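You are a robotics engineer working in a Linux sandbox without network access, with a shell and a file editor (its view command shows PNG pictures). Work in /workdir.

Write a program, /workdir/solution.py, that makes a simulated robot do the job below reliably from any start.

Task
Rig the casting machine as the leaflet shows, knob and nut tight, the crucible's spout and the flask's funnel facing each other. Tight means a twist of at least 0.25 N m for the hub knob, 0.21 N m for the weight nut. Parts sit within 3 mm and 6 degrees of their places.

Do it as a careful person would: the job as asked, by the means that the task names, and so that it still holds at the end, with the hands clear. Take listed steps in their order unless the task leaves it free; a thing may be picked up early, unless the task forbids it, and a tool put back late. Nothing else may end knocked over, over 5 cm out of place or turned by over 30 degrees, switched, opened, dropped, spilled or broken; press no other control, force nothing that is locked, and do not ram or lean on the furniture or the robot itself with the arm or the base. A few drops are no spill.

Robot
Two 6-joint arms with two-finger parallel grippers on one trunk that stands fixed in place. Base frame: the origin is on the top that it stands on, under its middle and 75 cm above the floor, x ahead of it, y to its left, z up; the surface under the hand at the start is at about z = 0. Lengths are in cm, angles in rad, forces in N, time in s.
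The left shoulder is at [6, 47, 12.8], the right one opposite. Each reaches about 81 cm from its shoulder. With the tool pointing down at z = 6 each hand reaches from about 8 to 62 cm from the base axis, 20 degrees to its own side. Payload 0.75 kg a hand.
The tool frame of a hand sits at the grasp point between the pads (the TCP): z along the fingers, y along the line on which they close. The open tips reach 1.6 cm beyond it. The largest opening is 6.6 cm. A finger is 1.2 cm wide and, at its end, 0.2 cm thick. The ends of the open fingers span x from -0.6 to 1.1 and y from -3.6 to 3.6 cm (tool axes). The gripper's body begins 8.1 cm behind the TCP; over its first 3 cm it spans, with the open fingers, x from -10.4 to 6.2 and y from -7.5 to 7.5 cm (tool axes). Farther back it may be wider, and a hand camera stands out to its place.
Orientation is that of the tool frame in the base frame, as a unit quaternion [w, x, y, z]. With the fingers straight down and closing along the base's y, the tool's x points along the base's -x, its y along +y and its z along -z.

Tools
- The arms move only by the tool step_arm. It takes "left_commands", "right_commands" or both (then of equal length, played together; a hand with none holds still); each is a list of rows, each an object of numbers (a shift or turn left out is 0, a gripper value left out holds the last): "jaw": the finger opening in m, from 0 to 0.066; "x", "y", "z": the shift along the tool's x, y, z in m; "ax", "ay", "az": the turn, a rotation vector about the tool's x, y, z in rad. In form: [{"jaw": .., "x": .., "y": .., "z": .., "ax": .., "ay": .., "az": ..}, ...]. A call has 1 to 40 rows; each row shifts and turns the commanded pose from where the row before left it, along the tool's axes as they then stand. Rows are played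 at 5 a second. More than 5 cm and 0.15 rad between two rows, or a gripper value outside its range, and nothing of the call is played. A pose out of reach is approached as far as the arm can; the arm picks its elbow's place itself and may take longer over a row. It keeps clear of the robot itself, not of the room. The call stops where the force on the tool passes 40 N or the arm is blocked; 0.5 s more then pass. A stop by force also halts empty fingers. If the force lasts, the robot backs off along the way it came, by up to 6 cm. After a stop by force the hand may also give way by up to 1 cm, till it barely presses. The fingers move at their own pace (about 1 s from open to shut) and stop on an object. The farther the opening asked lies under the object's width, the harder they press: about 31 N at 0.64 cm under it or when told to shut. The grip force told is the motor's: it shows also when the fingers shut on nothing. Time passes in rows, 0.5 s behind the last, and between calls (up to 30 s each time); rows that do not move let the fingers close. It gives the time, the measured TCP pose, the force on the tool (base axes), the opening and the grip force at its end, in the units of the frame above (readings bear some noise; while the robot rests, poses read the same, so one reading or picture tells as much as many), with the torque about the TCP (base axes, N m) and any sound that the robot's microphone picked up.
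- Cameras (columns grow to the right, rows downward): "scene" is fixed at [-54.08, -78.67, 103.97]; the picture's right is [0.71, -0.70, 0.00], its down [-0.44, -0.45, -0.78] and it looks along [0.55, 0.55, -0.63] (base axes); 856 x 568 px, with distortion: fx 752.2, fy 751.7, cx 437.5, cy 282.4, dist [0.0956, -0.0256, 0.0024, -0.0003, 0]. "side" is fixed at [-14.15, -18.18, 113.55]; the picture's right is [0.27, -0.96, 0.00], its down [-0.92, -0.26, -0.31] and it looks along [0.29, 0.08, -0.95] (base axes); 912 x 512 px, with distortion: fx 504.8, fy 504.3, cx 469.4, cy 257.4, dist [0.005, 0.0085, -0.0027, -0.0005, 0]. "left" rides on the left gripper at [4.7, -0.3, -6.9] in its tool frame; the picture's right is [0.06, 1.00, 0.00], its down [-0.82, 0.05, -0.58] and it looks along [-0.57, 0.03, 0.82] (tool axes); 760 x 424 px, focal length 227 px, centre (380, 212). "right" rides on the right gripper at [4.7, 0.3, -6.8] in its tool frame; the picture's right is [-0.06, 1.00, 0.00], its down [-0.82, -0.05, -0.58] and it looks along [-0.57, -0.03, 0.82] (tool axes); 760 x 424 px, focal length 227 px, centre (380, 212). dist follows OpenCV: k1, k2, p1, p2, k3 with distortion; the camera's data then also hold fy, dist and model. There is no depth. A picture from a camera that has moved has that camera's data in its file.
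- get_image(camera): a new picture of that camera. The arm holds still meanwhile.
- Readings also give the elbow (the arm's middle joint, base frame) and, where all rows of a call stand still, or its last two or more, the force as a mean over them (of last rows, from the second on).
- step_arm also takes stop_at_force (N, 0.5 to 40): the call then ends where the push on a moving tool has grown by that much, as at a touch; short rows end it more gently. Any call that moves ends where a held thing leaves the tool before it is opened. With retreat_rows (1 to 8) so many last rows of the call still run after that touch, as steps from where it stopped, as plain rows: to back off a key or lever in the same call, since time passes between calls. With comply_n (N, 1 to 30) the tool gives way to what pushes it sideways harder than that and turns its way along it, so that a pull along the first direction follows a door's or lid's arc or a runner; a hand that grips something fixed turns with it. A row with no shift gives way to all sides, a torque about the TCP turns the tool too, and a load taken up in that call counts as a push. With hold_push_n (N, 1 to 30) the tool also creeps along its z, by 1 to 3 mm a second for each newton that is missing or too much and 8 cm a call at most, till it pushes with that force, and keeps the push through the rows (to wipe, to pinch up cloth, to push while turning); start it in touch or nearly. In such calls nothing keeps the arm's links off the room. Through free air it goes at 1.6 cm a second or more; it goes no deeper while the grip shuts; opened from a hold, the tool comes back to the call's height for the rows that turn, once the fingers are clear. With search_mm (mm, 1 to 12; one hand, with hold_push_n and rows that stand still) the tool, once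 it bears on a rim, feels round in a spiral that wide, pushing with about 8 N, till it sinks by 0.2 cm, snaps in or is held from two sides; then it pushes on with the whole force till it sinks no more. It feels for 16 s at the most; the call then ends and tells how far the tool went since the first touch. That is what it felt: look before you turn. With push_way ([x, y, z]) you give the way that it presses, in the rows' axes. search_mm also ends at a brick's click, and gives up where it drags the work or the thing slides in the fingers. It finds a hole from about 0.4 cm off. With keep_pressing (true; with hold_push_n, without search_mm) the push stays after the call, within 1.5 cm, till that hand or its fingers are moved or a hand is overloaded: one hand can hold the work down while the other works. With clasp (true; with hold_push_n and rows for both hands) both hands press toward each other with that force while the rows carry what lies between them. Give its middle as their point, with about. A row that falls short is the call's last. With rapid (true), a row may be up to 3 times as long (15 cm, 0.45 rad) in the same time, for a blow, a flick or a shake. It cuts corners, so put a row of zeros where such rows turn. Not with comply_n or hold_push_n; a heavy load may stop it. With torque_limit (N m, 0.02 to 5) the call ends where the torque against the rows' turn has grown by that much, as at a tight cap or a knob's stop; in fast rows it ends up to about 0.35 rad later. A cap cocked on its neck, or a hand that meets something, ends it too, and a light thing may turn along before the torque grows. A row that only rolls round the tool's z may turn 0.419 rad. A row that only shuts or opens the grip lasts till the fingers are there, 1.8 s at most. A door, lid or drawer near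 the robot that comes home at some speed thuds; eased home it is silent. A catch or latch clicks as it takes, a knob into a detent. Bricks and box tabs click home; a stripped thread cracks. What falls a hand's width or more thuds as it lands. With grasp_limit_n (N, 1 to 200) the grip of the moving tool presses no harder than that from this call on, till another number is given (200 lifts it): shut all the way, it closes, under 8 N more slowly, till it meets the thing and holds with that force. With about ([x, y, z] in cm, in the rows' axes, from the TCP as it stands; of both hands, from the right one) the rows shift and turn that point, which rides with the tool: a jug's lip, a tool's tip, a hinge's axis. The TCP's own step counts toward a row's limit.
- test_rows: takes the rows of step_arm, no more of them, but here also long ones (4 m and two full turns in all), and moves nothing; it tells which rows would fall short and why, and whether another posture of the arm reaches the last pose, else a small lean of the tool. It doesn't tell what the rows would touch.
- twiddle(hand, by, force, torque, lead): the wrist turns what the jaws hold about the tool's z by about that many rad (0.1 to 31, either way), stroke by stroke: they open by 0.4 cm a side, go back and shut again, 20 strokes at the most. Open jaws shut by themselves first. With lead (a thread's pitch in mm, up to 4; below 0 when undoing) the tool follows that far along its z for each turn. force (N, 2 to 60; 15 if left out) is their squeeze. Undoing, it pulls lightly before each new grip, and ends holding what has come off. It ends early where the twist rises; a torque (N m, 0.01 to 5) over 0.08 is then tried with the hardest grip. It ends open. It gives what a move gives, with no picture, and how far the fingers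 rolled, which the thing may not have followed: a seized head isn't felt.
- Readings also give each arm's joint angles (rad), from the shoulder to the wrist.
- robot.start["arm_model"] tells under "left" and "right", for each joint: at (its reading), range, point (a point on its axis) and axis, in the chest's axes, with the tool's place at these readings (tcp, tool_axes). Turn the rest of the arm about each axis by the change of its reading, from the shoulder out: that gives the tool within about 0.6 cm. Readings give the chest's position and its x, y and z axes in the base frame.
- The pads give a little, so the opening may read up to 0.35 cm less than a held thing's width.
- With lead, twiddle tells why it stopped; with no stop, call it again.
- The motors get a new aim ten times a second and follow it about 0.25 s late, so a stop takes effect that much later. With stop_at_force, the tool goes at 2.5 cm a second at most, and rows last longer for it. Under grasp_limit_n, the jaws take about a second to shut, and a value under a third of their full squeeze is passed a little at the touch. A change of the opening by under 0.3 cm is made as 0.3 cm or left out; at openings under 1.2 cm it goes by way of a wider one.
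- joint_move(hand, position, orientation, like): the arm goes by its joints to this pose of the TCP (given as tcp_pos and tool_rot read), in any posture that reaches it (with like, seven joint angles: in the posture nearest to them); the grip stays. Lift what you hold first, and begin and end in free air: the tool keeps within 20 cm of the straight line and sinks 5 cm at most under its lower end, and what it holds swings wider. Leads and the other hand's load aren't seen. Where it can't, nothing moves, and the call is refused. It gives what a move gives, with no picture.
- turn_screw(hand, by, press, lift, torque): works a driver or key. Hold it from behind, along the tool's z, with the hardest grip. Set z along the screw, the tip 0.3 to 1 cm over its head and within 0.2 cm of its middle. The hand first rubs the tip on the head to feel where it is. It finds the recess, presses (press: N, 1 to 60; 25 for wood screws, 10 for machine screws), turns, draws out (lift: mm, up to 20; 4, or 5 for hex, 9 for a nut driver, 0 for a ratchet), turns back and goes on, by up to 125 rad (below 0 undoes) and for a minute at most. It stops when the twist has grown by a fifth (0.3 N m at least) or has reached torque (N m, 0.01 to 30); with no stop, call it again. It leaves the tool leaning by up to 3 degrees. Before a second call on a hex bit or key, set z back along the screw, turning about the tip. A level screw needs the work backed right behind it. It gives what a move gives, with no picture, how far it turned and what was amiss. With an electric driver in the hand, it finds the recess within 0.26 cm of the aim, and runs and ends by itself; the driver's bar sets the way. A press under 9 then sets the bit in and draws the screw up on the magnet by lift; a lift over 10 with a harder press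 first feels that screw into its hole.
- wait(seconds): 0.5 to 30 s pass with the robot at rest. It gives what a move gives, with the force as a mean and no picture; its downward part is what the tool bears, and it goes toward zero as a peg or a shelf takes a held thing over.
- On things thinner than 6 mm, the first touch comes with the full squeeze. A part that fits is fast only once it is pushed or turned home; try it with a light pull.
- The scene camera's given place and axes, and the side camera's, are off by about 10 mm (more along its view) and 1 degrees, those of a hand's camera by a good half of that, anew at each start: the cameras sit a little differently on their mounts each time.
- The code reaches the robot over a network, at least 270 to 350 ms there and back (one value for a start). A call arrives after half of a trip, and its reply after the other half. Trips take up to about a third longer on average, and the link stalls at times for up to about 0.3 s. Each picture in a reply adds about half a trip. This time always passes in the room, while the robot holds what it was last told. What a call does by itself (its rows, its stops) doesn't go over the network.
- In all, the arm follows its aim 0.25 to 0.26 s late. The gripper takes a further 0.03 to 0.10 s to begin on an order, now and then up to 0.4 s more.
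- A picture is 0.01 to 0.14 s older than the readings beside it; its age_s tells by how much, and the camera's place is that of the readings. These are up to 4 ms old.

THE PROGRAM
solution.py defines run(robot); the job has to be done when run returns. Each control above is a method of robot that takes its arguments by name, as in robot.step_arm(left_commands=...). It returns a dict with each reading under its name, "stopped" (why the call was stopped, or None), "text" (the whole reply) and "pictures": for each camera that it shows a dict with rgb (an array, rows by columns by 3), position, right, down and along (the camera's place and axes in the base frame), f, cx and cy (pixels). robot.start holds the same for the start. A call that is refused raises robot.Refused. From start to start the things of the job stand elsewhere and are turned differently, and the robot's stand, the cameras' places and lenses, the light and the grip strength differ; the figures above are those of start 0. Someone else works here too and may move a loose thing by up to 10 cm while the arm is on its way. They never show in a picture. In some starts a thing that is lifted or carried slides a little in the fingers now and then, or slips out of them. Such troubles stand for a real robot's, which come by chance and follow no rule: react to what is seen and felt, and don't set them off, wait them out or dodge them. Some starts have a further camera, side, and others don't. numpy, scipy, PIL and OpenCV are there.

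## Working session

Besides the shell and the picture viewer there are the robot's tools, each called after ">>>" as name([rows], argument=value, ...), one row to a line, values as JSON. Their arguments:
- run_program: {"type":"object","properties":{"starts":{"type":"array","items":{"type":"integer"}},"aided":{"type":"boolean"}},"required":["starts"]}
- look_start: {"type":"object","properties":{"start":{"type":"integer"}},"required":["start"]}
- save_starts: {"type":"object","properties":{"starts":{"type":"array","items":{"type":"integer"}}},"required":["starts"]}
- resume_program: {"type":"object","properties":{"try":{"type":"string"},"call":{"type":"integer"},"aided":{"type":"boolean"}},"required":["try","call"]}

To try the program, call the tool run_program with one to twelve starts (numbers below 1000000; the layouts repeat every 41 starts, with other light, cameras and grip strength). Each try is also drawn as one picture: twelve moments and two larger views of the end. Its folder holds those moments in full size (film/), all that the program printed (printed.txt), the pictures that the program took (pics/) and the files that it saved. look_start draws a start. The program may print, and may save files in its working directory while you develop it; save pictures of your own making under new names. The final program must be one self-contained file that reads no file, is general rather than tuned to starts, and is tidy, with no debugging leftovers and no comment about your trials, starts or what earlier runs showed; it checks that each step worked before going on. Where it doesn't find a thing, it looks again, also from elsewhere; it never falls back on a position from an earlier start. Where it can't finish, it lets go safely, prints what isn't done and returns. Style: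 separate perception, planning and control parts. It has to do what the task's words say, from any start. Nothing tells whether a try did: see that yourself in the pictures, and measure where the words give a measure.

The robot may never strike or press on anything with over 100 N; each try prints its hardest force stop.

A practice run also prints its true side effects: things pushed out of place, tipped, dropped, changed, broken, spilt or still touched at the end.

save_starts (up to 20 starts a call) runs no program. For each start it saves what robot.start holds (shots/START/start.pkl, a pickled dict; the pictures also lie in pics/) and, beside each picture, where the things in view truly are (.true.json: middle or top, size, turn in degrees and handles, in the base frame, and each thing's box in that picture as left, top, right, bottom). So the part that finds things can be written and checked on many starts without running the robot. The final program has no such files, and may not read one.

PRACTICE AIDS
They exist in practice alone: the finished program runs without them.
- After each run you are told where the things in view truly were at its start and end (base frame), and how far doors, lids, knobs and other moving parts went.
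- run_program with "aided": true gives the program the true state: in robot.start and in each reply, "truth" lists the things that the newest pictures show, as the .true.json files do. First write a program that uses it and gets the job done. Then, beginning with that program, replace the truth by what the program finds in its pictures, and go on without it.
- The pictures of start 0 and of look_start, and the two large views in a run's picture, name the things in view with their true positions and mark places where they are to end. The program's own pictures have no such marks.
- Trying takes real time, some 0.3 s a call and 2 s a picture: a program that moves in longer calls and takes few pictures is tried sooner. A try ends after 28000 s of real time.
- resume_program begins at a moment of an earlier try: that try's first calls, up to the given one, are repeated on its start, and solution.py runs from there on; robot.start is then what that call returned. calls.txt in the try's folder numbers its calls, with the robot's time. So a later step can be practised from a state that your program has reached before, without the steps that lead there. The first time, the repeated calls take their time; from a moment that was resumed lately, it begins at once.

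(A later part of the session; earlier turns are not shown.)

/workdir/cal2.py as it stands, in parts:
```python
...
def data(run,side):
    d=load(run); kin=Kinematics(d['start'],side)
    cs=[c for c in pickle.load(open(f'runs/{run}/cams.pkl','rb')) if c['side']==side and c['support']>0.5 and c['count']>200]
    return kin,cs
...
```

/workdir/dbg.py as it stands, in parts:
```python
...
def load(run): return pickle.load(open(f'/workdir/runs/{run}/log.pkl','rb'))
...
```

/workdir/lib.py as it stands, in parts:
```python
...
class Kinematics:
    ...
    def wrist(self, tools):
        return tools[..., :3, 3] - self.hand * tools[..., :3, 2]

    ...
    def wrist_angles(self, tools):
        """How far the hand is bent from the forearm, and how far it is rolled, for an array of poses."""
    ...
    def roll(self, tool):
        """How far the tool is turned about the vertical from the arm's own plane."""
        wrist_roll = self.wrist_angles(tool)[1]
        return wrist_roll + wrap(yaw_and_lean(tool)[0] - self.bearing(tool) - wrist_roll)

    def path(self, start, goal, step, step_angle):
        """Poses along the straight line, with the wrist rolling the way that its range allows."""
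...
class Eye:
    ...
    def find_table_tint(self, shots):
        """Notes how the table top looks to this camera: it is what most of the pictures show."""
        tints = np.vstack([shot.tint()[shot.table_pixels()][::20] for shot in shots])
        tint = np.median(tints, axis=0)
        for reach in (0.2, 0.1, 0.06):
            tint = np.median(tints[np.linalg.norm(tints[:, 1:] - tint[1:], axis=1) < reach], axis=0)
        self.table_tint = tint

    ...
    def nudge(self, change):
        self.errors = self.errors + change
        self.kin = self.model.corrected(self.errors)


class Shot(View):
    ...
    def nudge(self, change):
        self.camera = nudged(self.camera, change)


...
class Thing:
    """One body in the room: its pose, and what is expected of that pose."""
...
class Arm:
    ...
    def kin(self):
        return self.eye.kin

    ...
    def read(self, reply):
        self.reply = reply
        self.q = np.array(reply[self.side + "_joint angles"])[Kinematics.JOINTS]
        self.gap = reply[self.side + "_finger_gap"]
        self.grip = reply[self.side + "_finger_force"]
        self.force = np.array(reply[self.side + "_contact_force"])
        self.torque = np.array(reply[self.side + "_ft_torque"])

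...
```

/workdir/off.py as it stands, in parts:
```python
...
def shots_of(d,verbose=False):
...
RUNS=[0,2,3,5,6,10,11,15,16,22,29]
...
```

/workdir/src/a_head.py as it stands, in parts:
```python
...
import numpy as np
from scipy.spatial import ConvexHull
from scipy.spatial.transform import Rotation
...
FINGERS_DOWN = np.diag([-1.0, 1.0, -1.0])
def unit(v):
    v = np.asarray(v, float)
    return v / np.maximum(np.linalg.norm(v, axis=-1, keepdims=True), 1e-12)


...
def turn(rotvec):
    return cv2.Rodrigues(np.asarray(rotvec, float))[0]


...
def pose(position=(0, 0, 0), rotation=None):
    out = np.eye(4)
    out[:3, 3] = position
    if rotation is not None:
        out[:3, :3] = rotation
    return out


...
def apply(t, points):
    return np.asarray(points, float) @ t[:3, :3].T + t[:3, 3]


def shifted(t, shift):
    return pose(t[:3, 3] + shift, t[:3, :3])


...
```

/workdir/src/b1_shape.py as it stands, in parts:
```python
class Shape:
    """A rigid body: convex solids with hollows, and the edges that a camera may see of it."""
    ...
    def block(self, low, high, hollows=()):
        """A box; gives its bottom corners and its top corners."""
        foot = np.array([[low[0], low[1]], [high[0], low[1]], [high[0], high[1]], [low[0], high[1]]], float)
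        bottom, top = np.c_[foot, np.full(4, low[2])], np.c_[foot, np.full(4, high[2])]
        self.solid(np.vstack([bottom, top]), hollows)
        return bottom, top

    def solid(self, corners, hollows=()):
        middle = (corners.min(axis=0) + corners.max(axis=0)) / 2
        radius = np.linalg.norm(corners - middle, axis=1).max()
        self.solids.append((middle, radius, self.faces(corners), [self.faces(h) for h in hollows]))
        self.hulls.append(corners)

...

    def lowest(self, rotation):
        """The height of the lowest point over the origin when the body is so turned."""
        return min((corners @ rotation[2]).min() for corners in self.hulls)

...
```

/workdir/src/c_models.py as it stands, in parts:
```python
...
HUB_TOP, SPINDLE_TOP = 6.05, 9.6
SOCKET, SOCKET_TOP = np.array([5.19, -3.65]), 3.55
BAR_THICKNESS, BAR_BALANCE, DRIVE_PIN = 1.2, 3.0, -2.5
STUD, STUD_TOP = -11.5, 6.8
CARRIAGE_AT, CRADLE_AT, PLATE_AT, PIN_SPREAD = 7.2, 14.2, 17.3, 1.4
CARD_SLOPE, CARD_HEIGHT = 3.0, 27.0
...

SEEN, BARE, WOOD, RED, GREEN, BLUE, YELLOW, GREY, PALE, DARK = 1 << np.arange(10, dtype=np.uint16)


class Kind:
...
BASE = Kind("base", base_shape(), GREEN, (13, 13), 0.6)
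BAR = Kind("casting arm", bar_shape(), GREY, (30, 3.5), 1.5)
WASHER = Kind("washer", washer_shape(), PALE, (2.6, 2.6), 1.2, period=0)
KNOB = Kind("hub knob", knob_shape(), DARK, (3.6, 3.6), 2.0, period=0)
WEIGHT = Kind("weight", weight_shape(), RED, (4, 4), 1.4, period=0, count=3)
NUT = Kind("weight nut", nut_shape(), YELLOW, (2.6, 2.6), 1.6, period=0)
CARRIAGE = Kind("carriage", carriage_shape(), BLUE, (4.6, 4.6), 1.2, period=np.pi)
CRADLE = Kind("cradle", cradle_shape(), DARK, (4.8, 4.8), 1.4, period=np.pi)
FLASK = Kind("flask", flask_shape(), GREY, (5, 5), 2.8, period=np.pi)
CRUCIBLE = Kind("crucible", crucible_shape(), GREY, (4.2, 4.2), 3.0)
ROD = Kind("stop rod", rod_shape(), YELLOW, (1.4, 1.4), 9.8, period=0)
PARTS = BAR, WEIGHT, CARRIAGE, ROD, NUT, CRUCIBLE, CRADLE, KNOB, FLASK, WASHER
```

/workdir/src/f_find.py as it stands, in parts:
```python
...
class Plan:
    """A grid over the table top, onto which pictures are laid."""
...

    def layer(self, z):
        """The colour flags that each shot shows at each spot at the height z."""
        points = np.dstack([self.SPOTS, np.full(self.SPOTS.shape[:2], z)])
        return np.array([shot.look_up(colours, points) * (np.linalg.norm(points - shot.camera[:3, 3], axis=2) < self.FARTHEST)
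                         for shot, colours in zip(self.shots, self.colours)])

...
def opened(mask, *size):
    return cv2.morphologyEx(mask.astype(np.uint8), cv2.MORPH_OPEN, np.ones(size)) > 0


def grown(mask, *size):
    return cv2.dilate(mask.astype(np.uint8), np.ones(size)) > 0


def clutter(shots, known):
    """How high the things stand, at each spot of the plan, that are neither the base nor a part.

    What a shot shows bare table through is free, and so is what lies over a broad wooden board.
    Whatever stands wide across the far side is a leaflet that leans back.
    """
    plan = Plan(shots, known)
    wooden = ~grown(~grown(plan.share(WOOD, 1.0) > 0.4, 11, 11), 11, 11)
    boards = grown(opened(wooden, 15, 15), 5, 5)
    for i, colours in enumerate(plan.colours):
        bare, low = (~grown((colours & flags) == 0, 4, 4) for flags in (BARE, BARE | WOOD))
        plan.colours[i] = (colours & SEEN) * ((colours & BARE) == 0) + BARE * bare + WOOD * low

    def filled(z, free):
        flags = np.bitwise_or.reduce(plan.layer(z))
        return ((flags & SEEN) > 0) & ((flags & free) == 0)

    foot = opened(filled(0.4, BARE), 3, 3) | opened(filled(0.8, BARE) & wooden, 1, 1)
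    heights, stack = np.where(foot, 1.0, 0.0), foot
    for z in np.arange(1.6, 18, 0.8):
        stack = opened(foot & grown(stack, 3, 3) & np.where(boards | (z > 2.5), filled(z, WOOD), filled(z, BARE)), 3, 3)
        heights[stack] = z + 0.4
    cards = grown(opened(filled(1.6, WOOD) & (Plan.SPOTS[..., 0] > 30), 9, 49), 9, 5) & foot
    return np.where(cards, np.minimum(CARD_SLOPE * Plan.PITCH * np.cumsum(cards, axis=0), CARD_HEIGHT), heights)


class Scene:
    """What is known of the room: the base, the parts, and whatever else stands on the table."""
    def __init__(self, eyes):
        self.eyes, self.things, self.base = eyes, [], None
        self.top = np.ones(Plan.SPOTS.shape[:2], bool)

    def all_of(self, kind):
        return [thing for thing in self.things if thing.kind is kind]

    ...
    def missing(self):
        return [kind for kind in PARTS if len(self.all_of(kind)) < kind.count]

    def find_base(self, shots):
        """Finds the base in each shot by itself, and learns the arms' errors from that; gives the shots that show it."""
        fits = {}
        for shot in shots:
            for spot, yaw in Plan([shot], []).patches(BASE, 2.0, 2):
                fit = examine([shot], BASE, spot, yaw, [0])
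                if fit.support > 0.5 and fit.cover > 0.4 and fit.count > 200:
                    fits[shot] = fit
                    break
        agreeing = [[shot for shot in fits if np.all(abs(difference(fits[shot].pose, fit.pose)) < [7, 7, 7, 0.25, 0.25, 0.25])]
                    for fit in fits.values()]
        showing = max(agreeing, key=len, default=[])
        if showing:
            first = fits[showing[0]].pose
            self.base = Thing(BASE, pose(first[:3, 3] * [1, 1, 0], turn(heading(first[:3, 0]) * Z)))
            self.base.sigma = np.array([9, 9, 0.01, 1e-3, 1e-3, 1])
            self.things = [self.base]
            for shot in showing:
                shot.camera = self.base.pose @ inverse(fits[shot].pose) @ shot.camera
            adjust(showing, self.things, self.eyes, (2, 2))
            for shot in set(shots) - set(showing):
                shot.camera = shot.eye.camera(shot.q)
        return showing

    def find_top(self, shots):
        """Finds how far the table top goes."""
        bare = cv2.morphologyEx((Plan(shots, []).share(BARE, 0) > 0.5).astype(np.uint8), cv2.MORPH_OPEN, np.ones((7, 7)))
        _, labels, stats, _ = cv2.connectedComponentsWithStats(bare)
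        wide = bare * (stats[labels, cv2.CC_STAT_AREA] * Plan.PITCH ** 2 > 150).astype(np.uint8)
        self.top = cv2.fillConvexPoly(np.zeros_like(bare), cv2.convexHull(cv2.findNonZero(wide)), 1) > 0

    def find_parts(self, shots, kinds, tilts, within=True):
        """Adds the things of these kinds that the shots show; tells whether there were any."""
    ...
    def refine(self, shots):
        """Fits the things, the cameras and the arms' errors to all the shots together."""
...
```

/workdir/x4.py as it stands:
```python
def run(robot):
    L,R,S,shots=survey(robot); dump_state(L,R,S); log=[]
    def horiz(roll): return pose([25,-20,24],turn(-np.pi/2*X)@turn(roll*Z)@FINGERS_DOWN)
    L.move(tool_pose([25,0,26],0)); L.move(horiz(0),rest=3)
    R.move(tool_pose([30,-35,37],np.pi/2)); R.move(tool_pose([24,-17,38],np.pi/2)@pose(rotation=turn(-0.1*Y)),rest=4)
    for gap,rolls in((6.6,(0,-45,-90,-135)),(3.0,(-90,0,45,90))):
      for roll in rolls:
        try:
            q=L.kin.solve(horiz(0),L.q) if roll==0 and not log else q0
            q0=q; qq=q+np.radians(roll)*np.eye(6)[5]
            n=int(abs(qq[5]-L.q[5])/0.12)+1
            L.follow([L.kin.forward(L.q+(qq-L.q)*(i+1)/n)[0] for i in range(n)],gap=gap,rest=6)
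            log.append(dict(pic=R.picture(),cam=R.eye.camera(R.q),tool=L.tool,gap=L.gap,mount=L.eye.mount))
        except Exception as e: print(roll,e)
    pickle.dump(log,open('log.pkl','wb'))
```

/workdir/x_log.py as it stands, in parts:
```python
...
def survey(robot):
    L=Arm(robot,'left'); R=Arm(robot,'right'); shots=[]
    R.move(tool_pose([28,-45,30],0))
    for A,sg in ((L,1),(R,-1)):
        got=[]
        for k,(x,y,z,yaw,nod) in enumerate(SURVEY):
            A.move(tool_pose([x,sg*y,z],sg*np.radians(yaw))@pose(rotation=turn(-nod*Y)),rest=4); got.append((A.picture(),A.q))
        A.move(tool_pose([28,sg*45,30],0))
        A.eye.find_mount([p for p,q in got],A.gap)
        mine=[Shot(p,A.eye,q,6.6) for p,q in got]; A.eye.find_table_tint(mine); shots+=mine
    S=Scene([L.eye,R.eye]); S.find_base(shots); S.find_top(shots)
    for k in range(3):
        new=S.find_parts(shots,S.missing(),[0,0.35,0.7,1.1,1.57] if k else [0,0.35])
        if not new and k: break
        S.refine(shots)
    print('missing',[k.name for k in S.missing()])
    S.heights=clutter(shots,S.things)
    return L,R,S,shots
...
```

View /tmp/m.png

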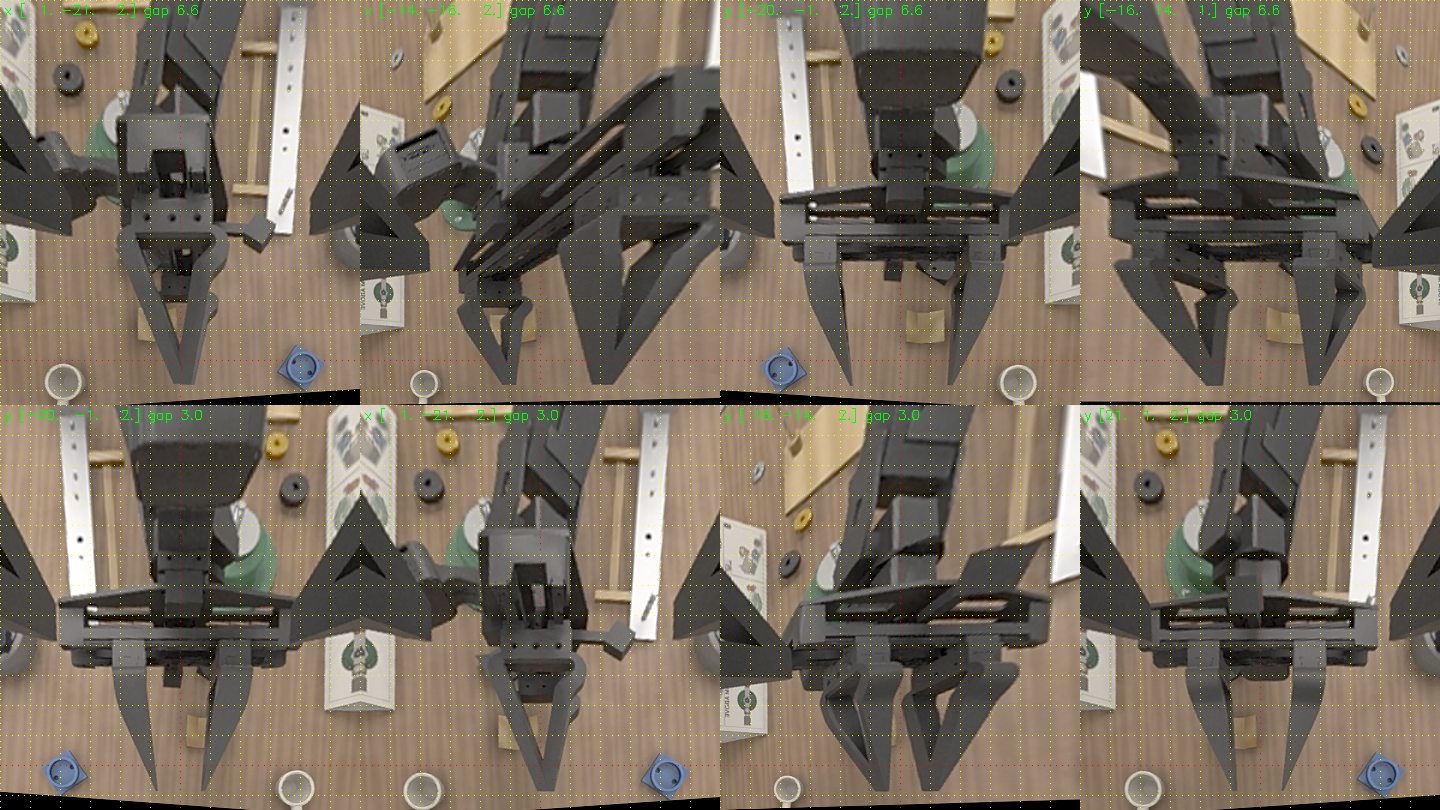

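```bash
cd /workdir
python3 - <<'E'
p='/workdir/src/b1_shape.py'; s=open(p).read()
s=s.replace('''    def lowest(self''','''    def clearance(self, poses, points):
        """For each of an array of poses, how far the body stays from the points and from the table."""
        gaps = np.full(len(poses), 5.0)
        for (middle, radius, faces, _), corners in zip(self.solids, self.hulls):
            gaps = np.minimum(gaps, (poses[:, 2, :3] @ corners.T).min(axis=1) + poses[:, 2, 3])
            for i, near in enumerate(points.query_ball_point(poses[:, :3, :3] @ middle + poses[:, :3, 3], radius + 2)):
                if near:
                    local = (points.data[near] - poses[i, :3, 3]) @ poses[i, :3, :3]
                    gaps[i] = min(gaps[i], (local @ faces[:, :3].T + faces[:, 3]).max(axis=1).min())
        return gaps

    def lowest(self''')
open(p,'w').write(s)
p='/workdir/src/a_head.py'; s=open(p).read()
s=s.replace("from scipy.spatial import ConvexHull","from scipy.spatial import ConvexHull, cKDTree")
open(p,'w').write(s)
p='/workdir/src/c_models.py'; s=open(p).read()
s=s.replace('''

SEEN, BARE,''','''

@functools.lru_cache(maxsize=16)
def finger_sweep(width, gap):
    """The room that the fingers take as they open from width to gap."""
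    s = Shape()
    for way in (-1, 1):
        s.solid(np.array([(x, way * y, z) for back, front, thick, z in ((-0.15, 0.92, 0.2, 1.6), (-1.85, 1.9, 2.3, -3))
                          for x in (back, front) for y in (width / 2, gap / 2 + thick)]))
        s.block((-3.3, way * (width / 2), -8), (2.7, way * (gap / 2 + 2.5), -3))
    return s


def hand_shape():
    """The gripper behind its fingers: rail, camera, the bracket opposite to it, and wrist."""
    s = Shape()
    s.block((-3, -7.5, -11), (2.8, 7.5, -7.9))
    s.block((2, -1.3, -10), (6.5, 1.3, -6.8))
    s.block((-10.6, -3, -16), (-2, 3, -10))
    s.block((-3.5, -3.5, -24), (3.5, 3.5, -11))
    return s


HAND = hand_shape()
SEEN, BARE,''')
open(p,'w').write(s)
p='/workdir/src/f_find.py'; s=open(p).read()
s=s.replace("def clutter(shots, known):","def clutter(shots, known, top):")
s=s.replace('''    Whatever stands wide across the far side is a leaflet that leans back.
''','''    Whatever stands up from such a board may be thin and tall, and whatever stands wide across
    the far side is a leaflet that leans back.
''')
s=s.replace('''    foot = opened(filled(0.4, BARE), 3, 3) | opened(filled(0.8, BARE) & wooden, 1, 1)
    heights, stack = np.where(foot, 1.0, 0.0), foot
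''','''    taken = np.zeros_like(top)
    for thing in known:
        taken[Plan.cells(apply(thing.pose, thing.shape.skin))] = True
    taken = grown(taken, 3, 3)
    foot = (opened(filled(0.4, BARE) & ~taken, 3, 3) | filled(0.8, BARE) & wooden) & (top | (Plan.SPOTS[..., 0] > 0))
    heights, stack = np.where(foot | opened(wooden, 15, 15), 1.0, 0.0), foot & ~taken
''')
s=s.replace('''    cards = grown(''','''    heights[opened((heights > 3.5) & boards, 3, 3)] = 17
    cards = grown(''')
s=s.replace('''    def layer(self, z):''','''    @classmethod
    def cells(cls, points):
        cells = np.round((points[..., :2] - cls.LOW) / cls.PITCH).astype(int)
        return tuple(np.moveaxis(np.clip(cells, 0, np.array(cls.SPOTS.shape[:2]) - 1), -1, 0))

    def layer(self, z):''')
s=s.replace('''        self.top = np.ones(Plan.SPOTS.shape[:2], bool)
''','''        self.top = np.ones(Plan.SPOTS.shape[:2], bool)
        self.heights = np.zeros(self.top.shape)
''')
s=s.replace('''    def find_base(self, shots):''','''    def obstacles(self, but=None, more=()):
        """Points on everything that stands on the table, but for one thing and with more bodies."""
        beside = cv2.erode(self.heights, np.ones((3, 3)))
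        points = [np.c_[Plan.SPOTS[self.heights > 0], self.heights[self.heights > 0]]]
        for z in np.arange(0.5, CARD_HEIGHT, 1.0):
            side = (self.heights > z) & (beside < z)
            points.append(np.c_[Plan.SPOTS[side], np.full(side.sum(), z)])
        points += [apply(where, shape.skin) for shape, where in self.bodies(but) + list(more)]
        return cKDTree(np.vstack(points))

    def find_base(self, shots):''')
open(p,'w').write(s)
for p in ('/workdir/x_log.py','/workdir/offdet.py'):
    s=open(p).read().replace("clutter(shots,S.things)","clutter(shots,S.things,S.top)"); open(p,'w').write(s)
E
cat > src/l_plan.py <<'E'


# ======================================================================================
# Planning
# ======================================================================================

TURNS = np.arange(24) * np.pi / 12
PITCHES = np.radians([-45, -30, -15, 0, 15, 30, 45])
UNFIT = 1e3


class Grip:
    """The ways to hold a kind of part: a table of tool poses in its frame, by pitch and by turn.

    The pads meet the part at the point at, with the tips staying at the height floor or over it;
    widths gives the part's width for each turn (in steps of TURNS) at which it can be held.
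    """

    def __init__(self, kind, at, floor, widths, squeeze=200, pad=0.38):
        self.kind, self.squeeze, self.at = kind, squeeze, np.array(at, float)
        self.widths = np.array([widths.get(i % 12, 0.0) for i in range(len(TURNS))])
        self.poses = np.array([[self.grasp(pitch, angle, floor, pad) for angle in TURNS] for pitch in PITCHES])

    def grasp(self, pitch, angle, floor, pad):
        inset = np.clip((self.at[2] - floor - 0.53 * abs(np.sin(pitch))) / np.cos(pitch), 0.2, 1.6)
        rise = max(0.0, floor + 0.53 * abs(np.sin(pitch)) + inset * np.cos(pitch) - self.at[2])
        contact = pose(self.at + rise * Z, turn(angle * Z) @ FINGERS_DOWN @ turn(pitch * Y))
        return contact @ pose([-(0.38 if pitch else pad), 0, inset - 1.6])

    @staticmethod
    def opening(width):
        return min(round(float(width) + 1.2, 1), 6.6)


def all_round(width):
    return dict.fromkeys(range(12), width)


GRIPS = {grip.kind: grip for grip in (
    Grip(BAR, (BAR_BALANCE, 0, 0.7), 0.2, {0: 3.6}),
    Grip(WASHER, (0, 0, 0.5), 0.18, all_round(3.0)),
    Grip(KNOB, (0, 0, 1.5), 0.5, all_round(4.0), pad=0.0),
    Grip(WEIGHT, (0, 0, 0.8), 0.25, all_round(4.6)),
    Grip(NUT, (0, 0, 1.1), 0.25, all_round(3.0), pad=0.0),
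    Grip(CARRIAGE, (0, 0, 0.6), 0.2, {0: 4.8, 6: 4.8}),
    Grip(CRADLE, (0, 0, 1.6), 0.6, {0: 5.2}),
    Grip(FLASK, (0, 0, 0), -0.65, {0: 5.0}),
    Grip(CRUCIBLE, (0, 0, 3.65), 2.7, dict.fromkeys((0, 1, 2, 10, 11), 4.85), squeeze=15),
    Grip(ROD, (0, 0, 9.2), 8.3, all_round(1.4)))}


class Step:
    """One step of the leaflet: a part goes to a place on its carrier, along a way that begins entry above it."""

    def __init__(self, kind, carrier, place, entry, twist=0.0):
        self.kind, self.carrier, self.place, self.entry, self.twist = kind, carrier, pose(place), entry, twist
        self.period = 2 * np.pi if kind is FLASK else kind.period


def on_spindle(kind, z, twist=0.0):
    return Step(kind, BASE, (0, 0, z), SPINDLE_TOP - z, twist)


def on_stud(kind, z, twist=0.0):
    return Step(kind, BAR, (STUD, 0, z), STUD_TOP - z, twist)


STEPS = [on_spindle(BAR, HUB_TOP),
         on_spindle(WASHER, HUB_TOP + BAR_THICKNESS),
         on_spindle(KNOB, HUB_TOP + BAR_THICKNESS + 0.8, twist=0.25),
         *(on_stud(WEIGHT, BAR_THICKNESS + 1.4 * i) for i in range(WEIGHT.count)),
         on_stud(NUT, BAR_THICKNESS + 1.4 * WEIGHT.count, twist=0.21),
         Step(CARRIAGE, BAR, (CARRIAGE_AT, 0, BAR_THICKNESS), 0.8),
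         Step(CRADLE, BAR, (CRADLE_AT, 0, BAR_THICKNESS), 0.8),
         Step(FLASK, BAR, (PLATE_AT - 2.77, 0, BAR_THICKNESS + 3.62), 1.0),
         Step(CRUCIBLE, BAR, (CARRIAGE_AT, 0, BAR_THICKNESS + 0.9), 0.9),
         Step(ROD, BASE, (*SOCKET, 1.0), SOCKET_TOP - 1.0)]


def shortfall(gap, wanted):
    return np.maximum(wanted - gap, 0)


def backed(tools, by):
    """Tool poses drawn back along their own axes."""
    return tools @ pose(-by * Z)


def lifted(tools, by):
    return pose(by * Z) @ tools


def grasp_costs(kins, grip, where, obstacles, rise):
    """How awkward it is for each arm to hold a part at where in each way, and to come there from rise above."""
    tools = where @ grip.poses
    leeway = np.array([np.minimum(kin.leeway(tools), kin.leeway(lifted(tools, rise))) for kin in kins])
    costs = np.where((leeway > 0) & (grip.widths > 0) & (tools[..., 2, 2] < -0.55), shortfall(leeway, 1.5), UNFIT)
    for width in set(grip.widths) - {0}:
        chosen = (costs.min(axis=0) < UNFIT) & (grip.widths == width)
        if chosen.any():
            fingers = finger_sweep(width, grip.opening(width))
            tips = np.minimum(*(fingers.clearance(lifted(tools[chosen], by), obstacles) for by in (0, rise)))
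            body = np.minimum(*(HAND.clearance(lifted(tools[chosen], by), obstacles) for by in (0, rise)))
            costs[:, chosen] += (2 * shortfall(tips, 0.5) + 40 * shortfall(tips, 0.08)
                                 + 2 * shortfall(body, 1.6) + 15 * shortfall(body, 0.5))
    return costs + 2 * np.arccos(np.clip(-tools[..., 2, 2], -1, 1)) ** 2


def mount_costs(kins, step, target, obstacles):
    """grasp_costs at a step's place, each way of holding taking the best of the turns at which the part fits there.

    Also gives that turn, in steps of TURNS.
    """
    costs = grasp_costs(kins, GRIPS[step.kind], target, obstacles, step.entry + 1.0)
    costs += np.where(PITCHES == 0, 0, UNFIT if step.twist else 1 + 4 * PITCHES ** 2)[:, None]
    if step.twist:
        costs += np.array([abs(kin.wrist_angles(target @ GRIPS[step.kind].poses)[1]) for kin in kins])
    turns = np.arange(0, len(TURNS), max(1, round(step.period / TURNS[1])))
    options = np.array([np.roll(costs, -k, axis=2) for k in turns])
    return options.min(axis=0), turns[options.argmin(axis=0)]


def pulled_in(kin, tool, margin=0.5):
    """The pose, drawn toward or pushed away from the shoulder until the arm reaches it; None if it never does."""
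    out = unit((kin.wrist(tool) - kin.shoulder) * [1, 1, 0])
    for by in sorted(np.arange(-25, 15, 0.5), key=abs):
        if kin.leeway(shifted(tool, by * out)) >= margin:
            return shifted(tool, by * out)
    return None


def route(kin, start, goal, obstacles, gap, load=None):
    """The shortest of some ways between two poses that keeps the hand and its load (shape, pose) clear."""
    bodies = [(HAND, np.eye(4)), (finger_sweep(0.0, float(np.ceil(gap))), np.eye(4))] + ([load] if load else [])

    def room(poses):
        return np.min([shape.clearance(poses @ local, obstacles) for shape, local in bodies], axis=0)

    wanted = min(2.5, *(room(np.array([start, goal])) - 0.05))
    best, best_cost = None, np.inf
    for height, radius in [(None, None)] + [(h, r) for h in (12, 16, 20, 24, 28) for r in (None, 40, 30)]:
        stops = [pulled_in(kin, lifted(end, max(height - end[2, 3], 0)), min(0.5, kin.leeway(end)))
                 for end in (start, goal)] if height else []
        if any(stop is None for stop in stops):
            continue
        if radius:
            middle = kin.path(*stops, 3.0, 0.1)
            middle = middle[len(middle) // 2]
            out = (kin.wrist(middle) - kin.shoulder) * [1, 1, 0]
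            stops.insert(1, shifted(middle, radius * unit(out) - out))
        legs = zip([start] + stops, stops + [goal])
        poses = np.array([t for a, b in legs if np.abs(a - b).max() > 1e-3 for t in kin.path(a, b, 2.5, 0.105)] or [goal])
        ends = np.min([np.linalg.norm(poses[:, :3, 3] - end[:3, 3], axis=1) for end in (start, goal)], axis=0)
        cost = (shortfall(room(poses), np.minimum(wanted + 0.25 * ends, 2.5)).max()
                + 5 * shortfall(kin.leeway(poses), min(0, kin.leeway(start))).max())
        if cost < best_cost - 0.05:
            best, best_cost = poses, cost
        if cost == 0:
            break
    return best, best_cost
E
python3 build.py x_log.py x4.py
cat > offscene.py <<'E'
# builds scenes from survey logs and caches them
from off import *
import sys,os
def scene_of(s,fresh=False):
    f='runs/010_start%d/scene.pkl'%s; d=load('010_start%d'%s); eyes,shots=shots_of(d)
    S=Scene(list(eyes.values()))
    if fresh or not os.path.exists(f):
        for E in eyes.values(): E.find_table_tint([v for v in shots if v.eye is E])
        S.find_base(shots); S.find_top(shots)
        for k in range(3):
            if not S.find_parts(shots,S.missing(),[0,0.35,0.7,1.1,1.57] if k else [0,0.35]) and k: break
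            S.refine(shots)
        S.heights=clutter(shots,S.things,S.top)
        pickle.dump(([(t.kind.name,t.pose) for t in S.things],S.top,S.heights,[E.errors for E in S.eyes]),open(f,'wb'))
    th,S.top,S.heights,errs=pickle.load(open(f,'rb')); K={k.name:k for k in PARTS+(BASE,)}
    S.things=[Thing(K[n],T) for n,T in th]; S.base=S.things[0]
    for E,e in zip(S.eyes,errs): E.nudge(e-E.errors)
    return S
if __name__=='__main__':
    for s in map(int,sys.argv[1:]): scene_of(s,True)
E
./py offscene.py 0 2 3 5 6 & ./py offscene.py 10 11 15 16 22 29; wait
cat > /tmp/p.py <<'E'
from offscene import *
for s in RUNS:
    S=scene_of(s); kins=[E.kin for E in S.eyes]; t0=time.time(); out=[]; done=[]
    for st in STEPS:
        T=(S.base if st.carrier is BASE else S.all_of(BAR)[0]).pose@st.place
        th=[t for t in S.all_of(st.kind) if t not in done][0]; ob=S.obstacles(th)
        P=grasp_costs(kins,GRIPS[st.kind],th.pose,ob,3); M,k=mount_costs(kins,st,T,ob); C=P+M
        i=np.unravel_index(C.argmin(),C.shape)
        out.append('%s %.0f/%.0f/%.0f'%(st.kind.name.split()[-1][:4],min(P.min(),99),min(M.min(),99),min(C.min(),99)))
        th.pose=T; done.append(th)
    print(s,' '.join(out),'%.1fs'%(time.time()-t0))
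E
./py /tmp/p.py
```

```text
0 arm 0/1/1 wash 1/1/1 knob 0/0/2 weig 1/0/1 weig 1/0/3 weig 1/0/1 nut 1/0/2 carr 2/0/3 crad 0/0/1 flas 0/0/1 cruc 0/1/2 rod 0/0/0 1.6s
2 arm 1/1/1 wash 1/1/1 knob 1/0/1 weig 1/0/1 weig 1/0/1 weig 1/0/3 nut 1/1/2 carr 1/0/3 crad 92/0/94 flas 0/0/0 cruc 0/0/2 rod 0/0/0 1.5s
3 arm 0/1/1 wash 1/1/4 knob 0/0/99 weig 1/0/2 weig 1/0/1 weig 2/0/3 nut 1/1/1 carr 3/0/4 crad 0/0/0 flas 0/0/2 cruc 1/0/1 rod 0/0/3 1.3s
5 arm 1/1/1 wash 33/1/39 knob 1/0/1 weig 1/0/1 weig 0/0/1 weig 1/0/1 nut 1/1/1 carr 1/1/2 crad 3/0/5 flas 0/0/0 cruc 0/1/2 rod 0/0/0 1.3s
6 arm 0/1/1 wash 36/1/39 knob 1/0/99 weig 1/0/2 weig 1/0/2 weig 2/0/2 nut 99/0/99 carr 1/0/3 crad 0/0/0 flas 0/0/0 cruc 0/1/2 rod 0/0/0 1.5s
10 arm 1/1/1 wash 0/1/1 knob 0/0/0 weig 1/0/1 weig 1/0/1 weig 1/0/2 nut 0/1/1 carr 1/0/1 crad 0/0/0 flas 7/0/9 cruc 0/1/2 rod 0/0/0 1.2s
11 arm 0/1/1 wash 1/1/1 knob 0/1/1 weig 1/0/1 weig 2/0/2 weig 1/0/1 nut 0/0/1 carr 1/0/1 crad 0/0/0 flas 0/0/1 cruc 12/0/31 rod 0/0/2 1.5s
15 arm 1/1/1 wash 0/1/3 knob 0/0/99 weig 0/0/0 weig 6/0/8 weig 1/0/3 nut 77/1/99 carr 3/0/3 crad 37/0/39 flas 0/0/0 cruc 0/0/0 rod 0/0/3 1.2s
16 arm 23/1/32 wash 1/1/1 knob 0/0/0 weig 1/0/1 weig 1/0/3 weig 0/0/1 nut 1/0/26 carr 1/0/1 crad 0/0/2 flas 8/0/9 cruc 0/1/1 rod 0/0/0 1.2s
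22 arm 1/1/3 wash 1/1/1 knob 0/0/0 weig 1/0/1 weig 0/0/0 weig 1/0/3 nut 1/1/1 carr 3/0/3 crad 2/0/6 flas 34/0/99 cruc 0/0/0 rod 0/0/0 1.2s
29 arm 0/1/1 wash 3/1/6 knob 0/0/0 weig 10/0/10 weig 5/0/7 weig 1/0/1 nut 0/0/1 carr 1/0/1 crad 0/0/0 flas 11/0/11 cruc 0/0/6 rod 0/0/0 1.1s
```

```bash
cd /workdir; ls; wc -l src/*.py
```

```text
alltruth.py
build.py
cal0.py
cal1.py
cal2.py
cal3.py
crop.py
dbg.py
dims.py
lib.py
mont.py
multifit.py
off.py
offdet.py
offscene.py
old
parts0.py
pics
py
runs
shots
solution.py
src
start0
x3.py
x4.py
x_log.py
   98 src/a_head.py
  143 src/b1_shape.py
   89 src/b2_kinematics.py
  198 src/c_models.py
  366 src/d_view.py
   32 src/e_scene.py
  256 src/f_find.py
  160 src/l_plan.py
  107 src/p_arm.py
 1449 total
```

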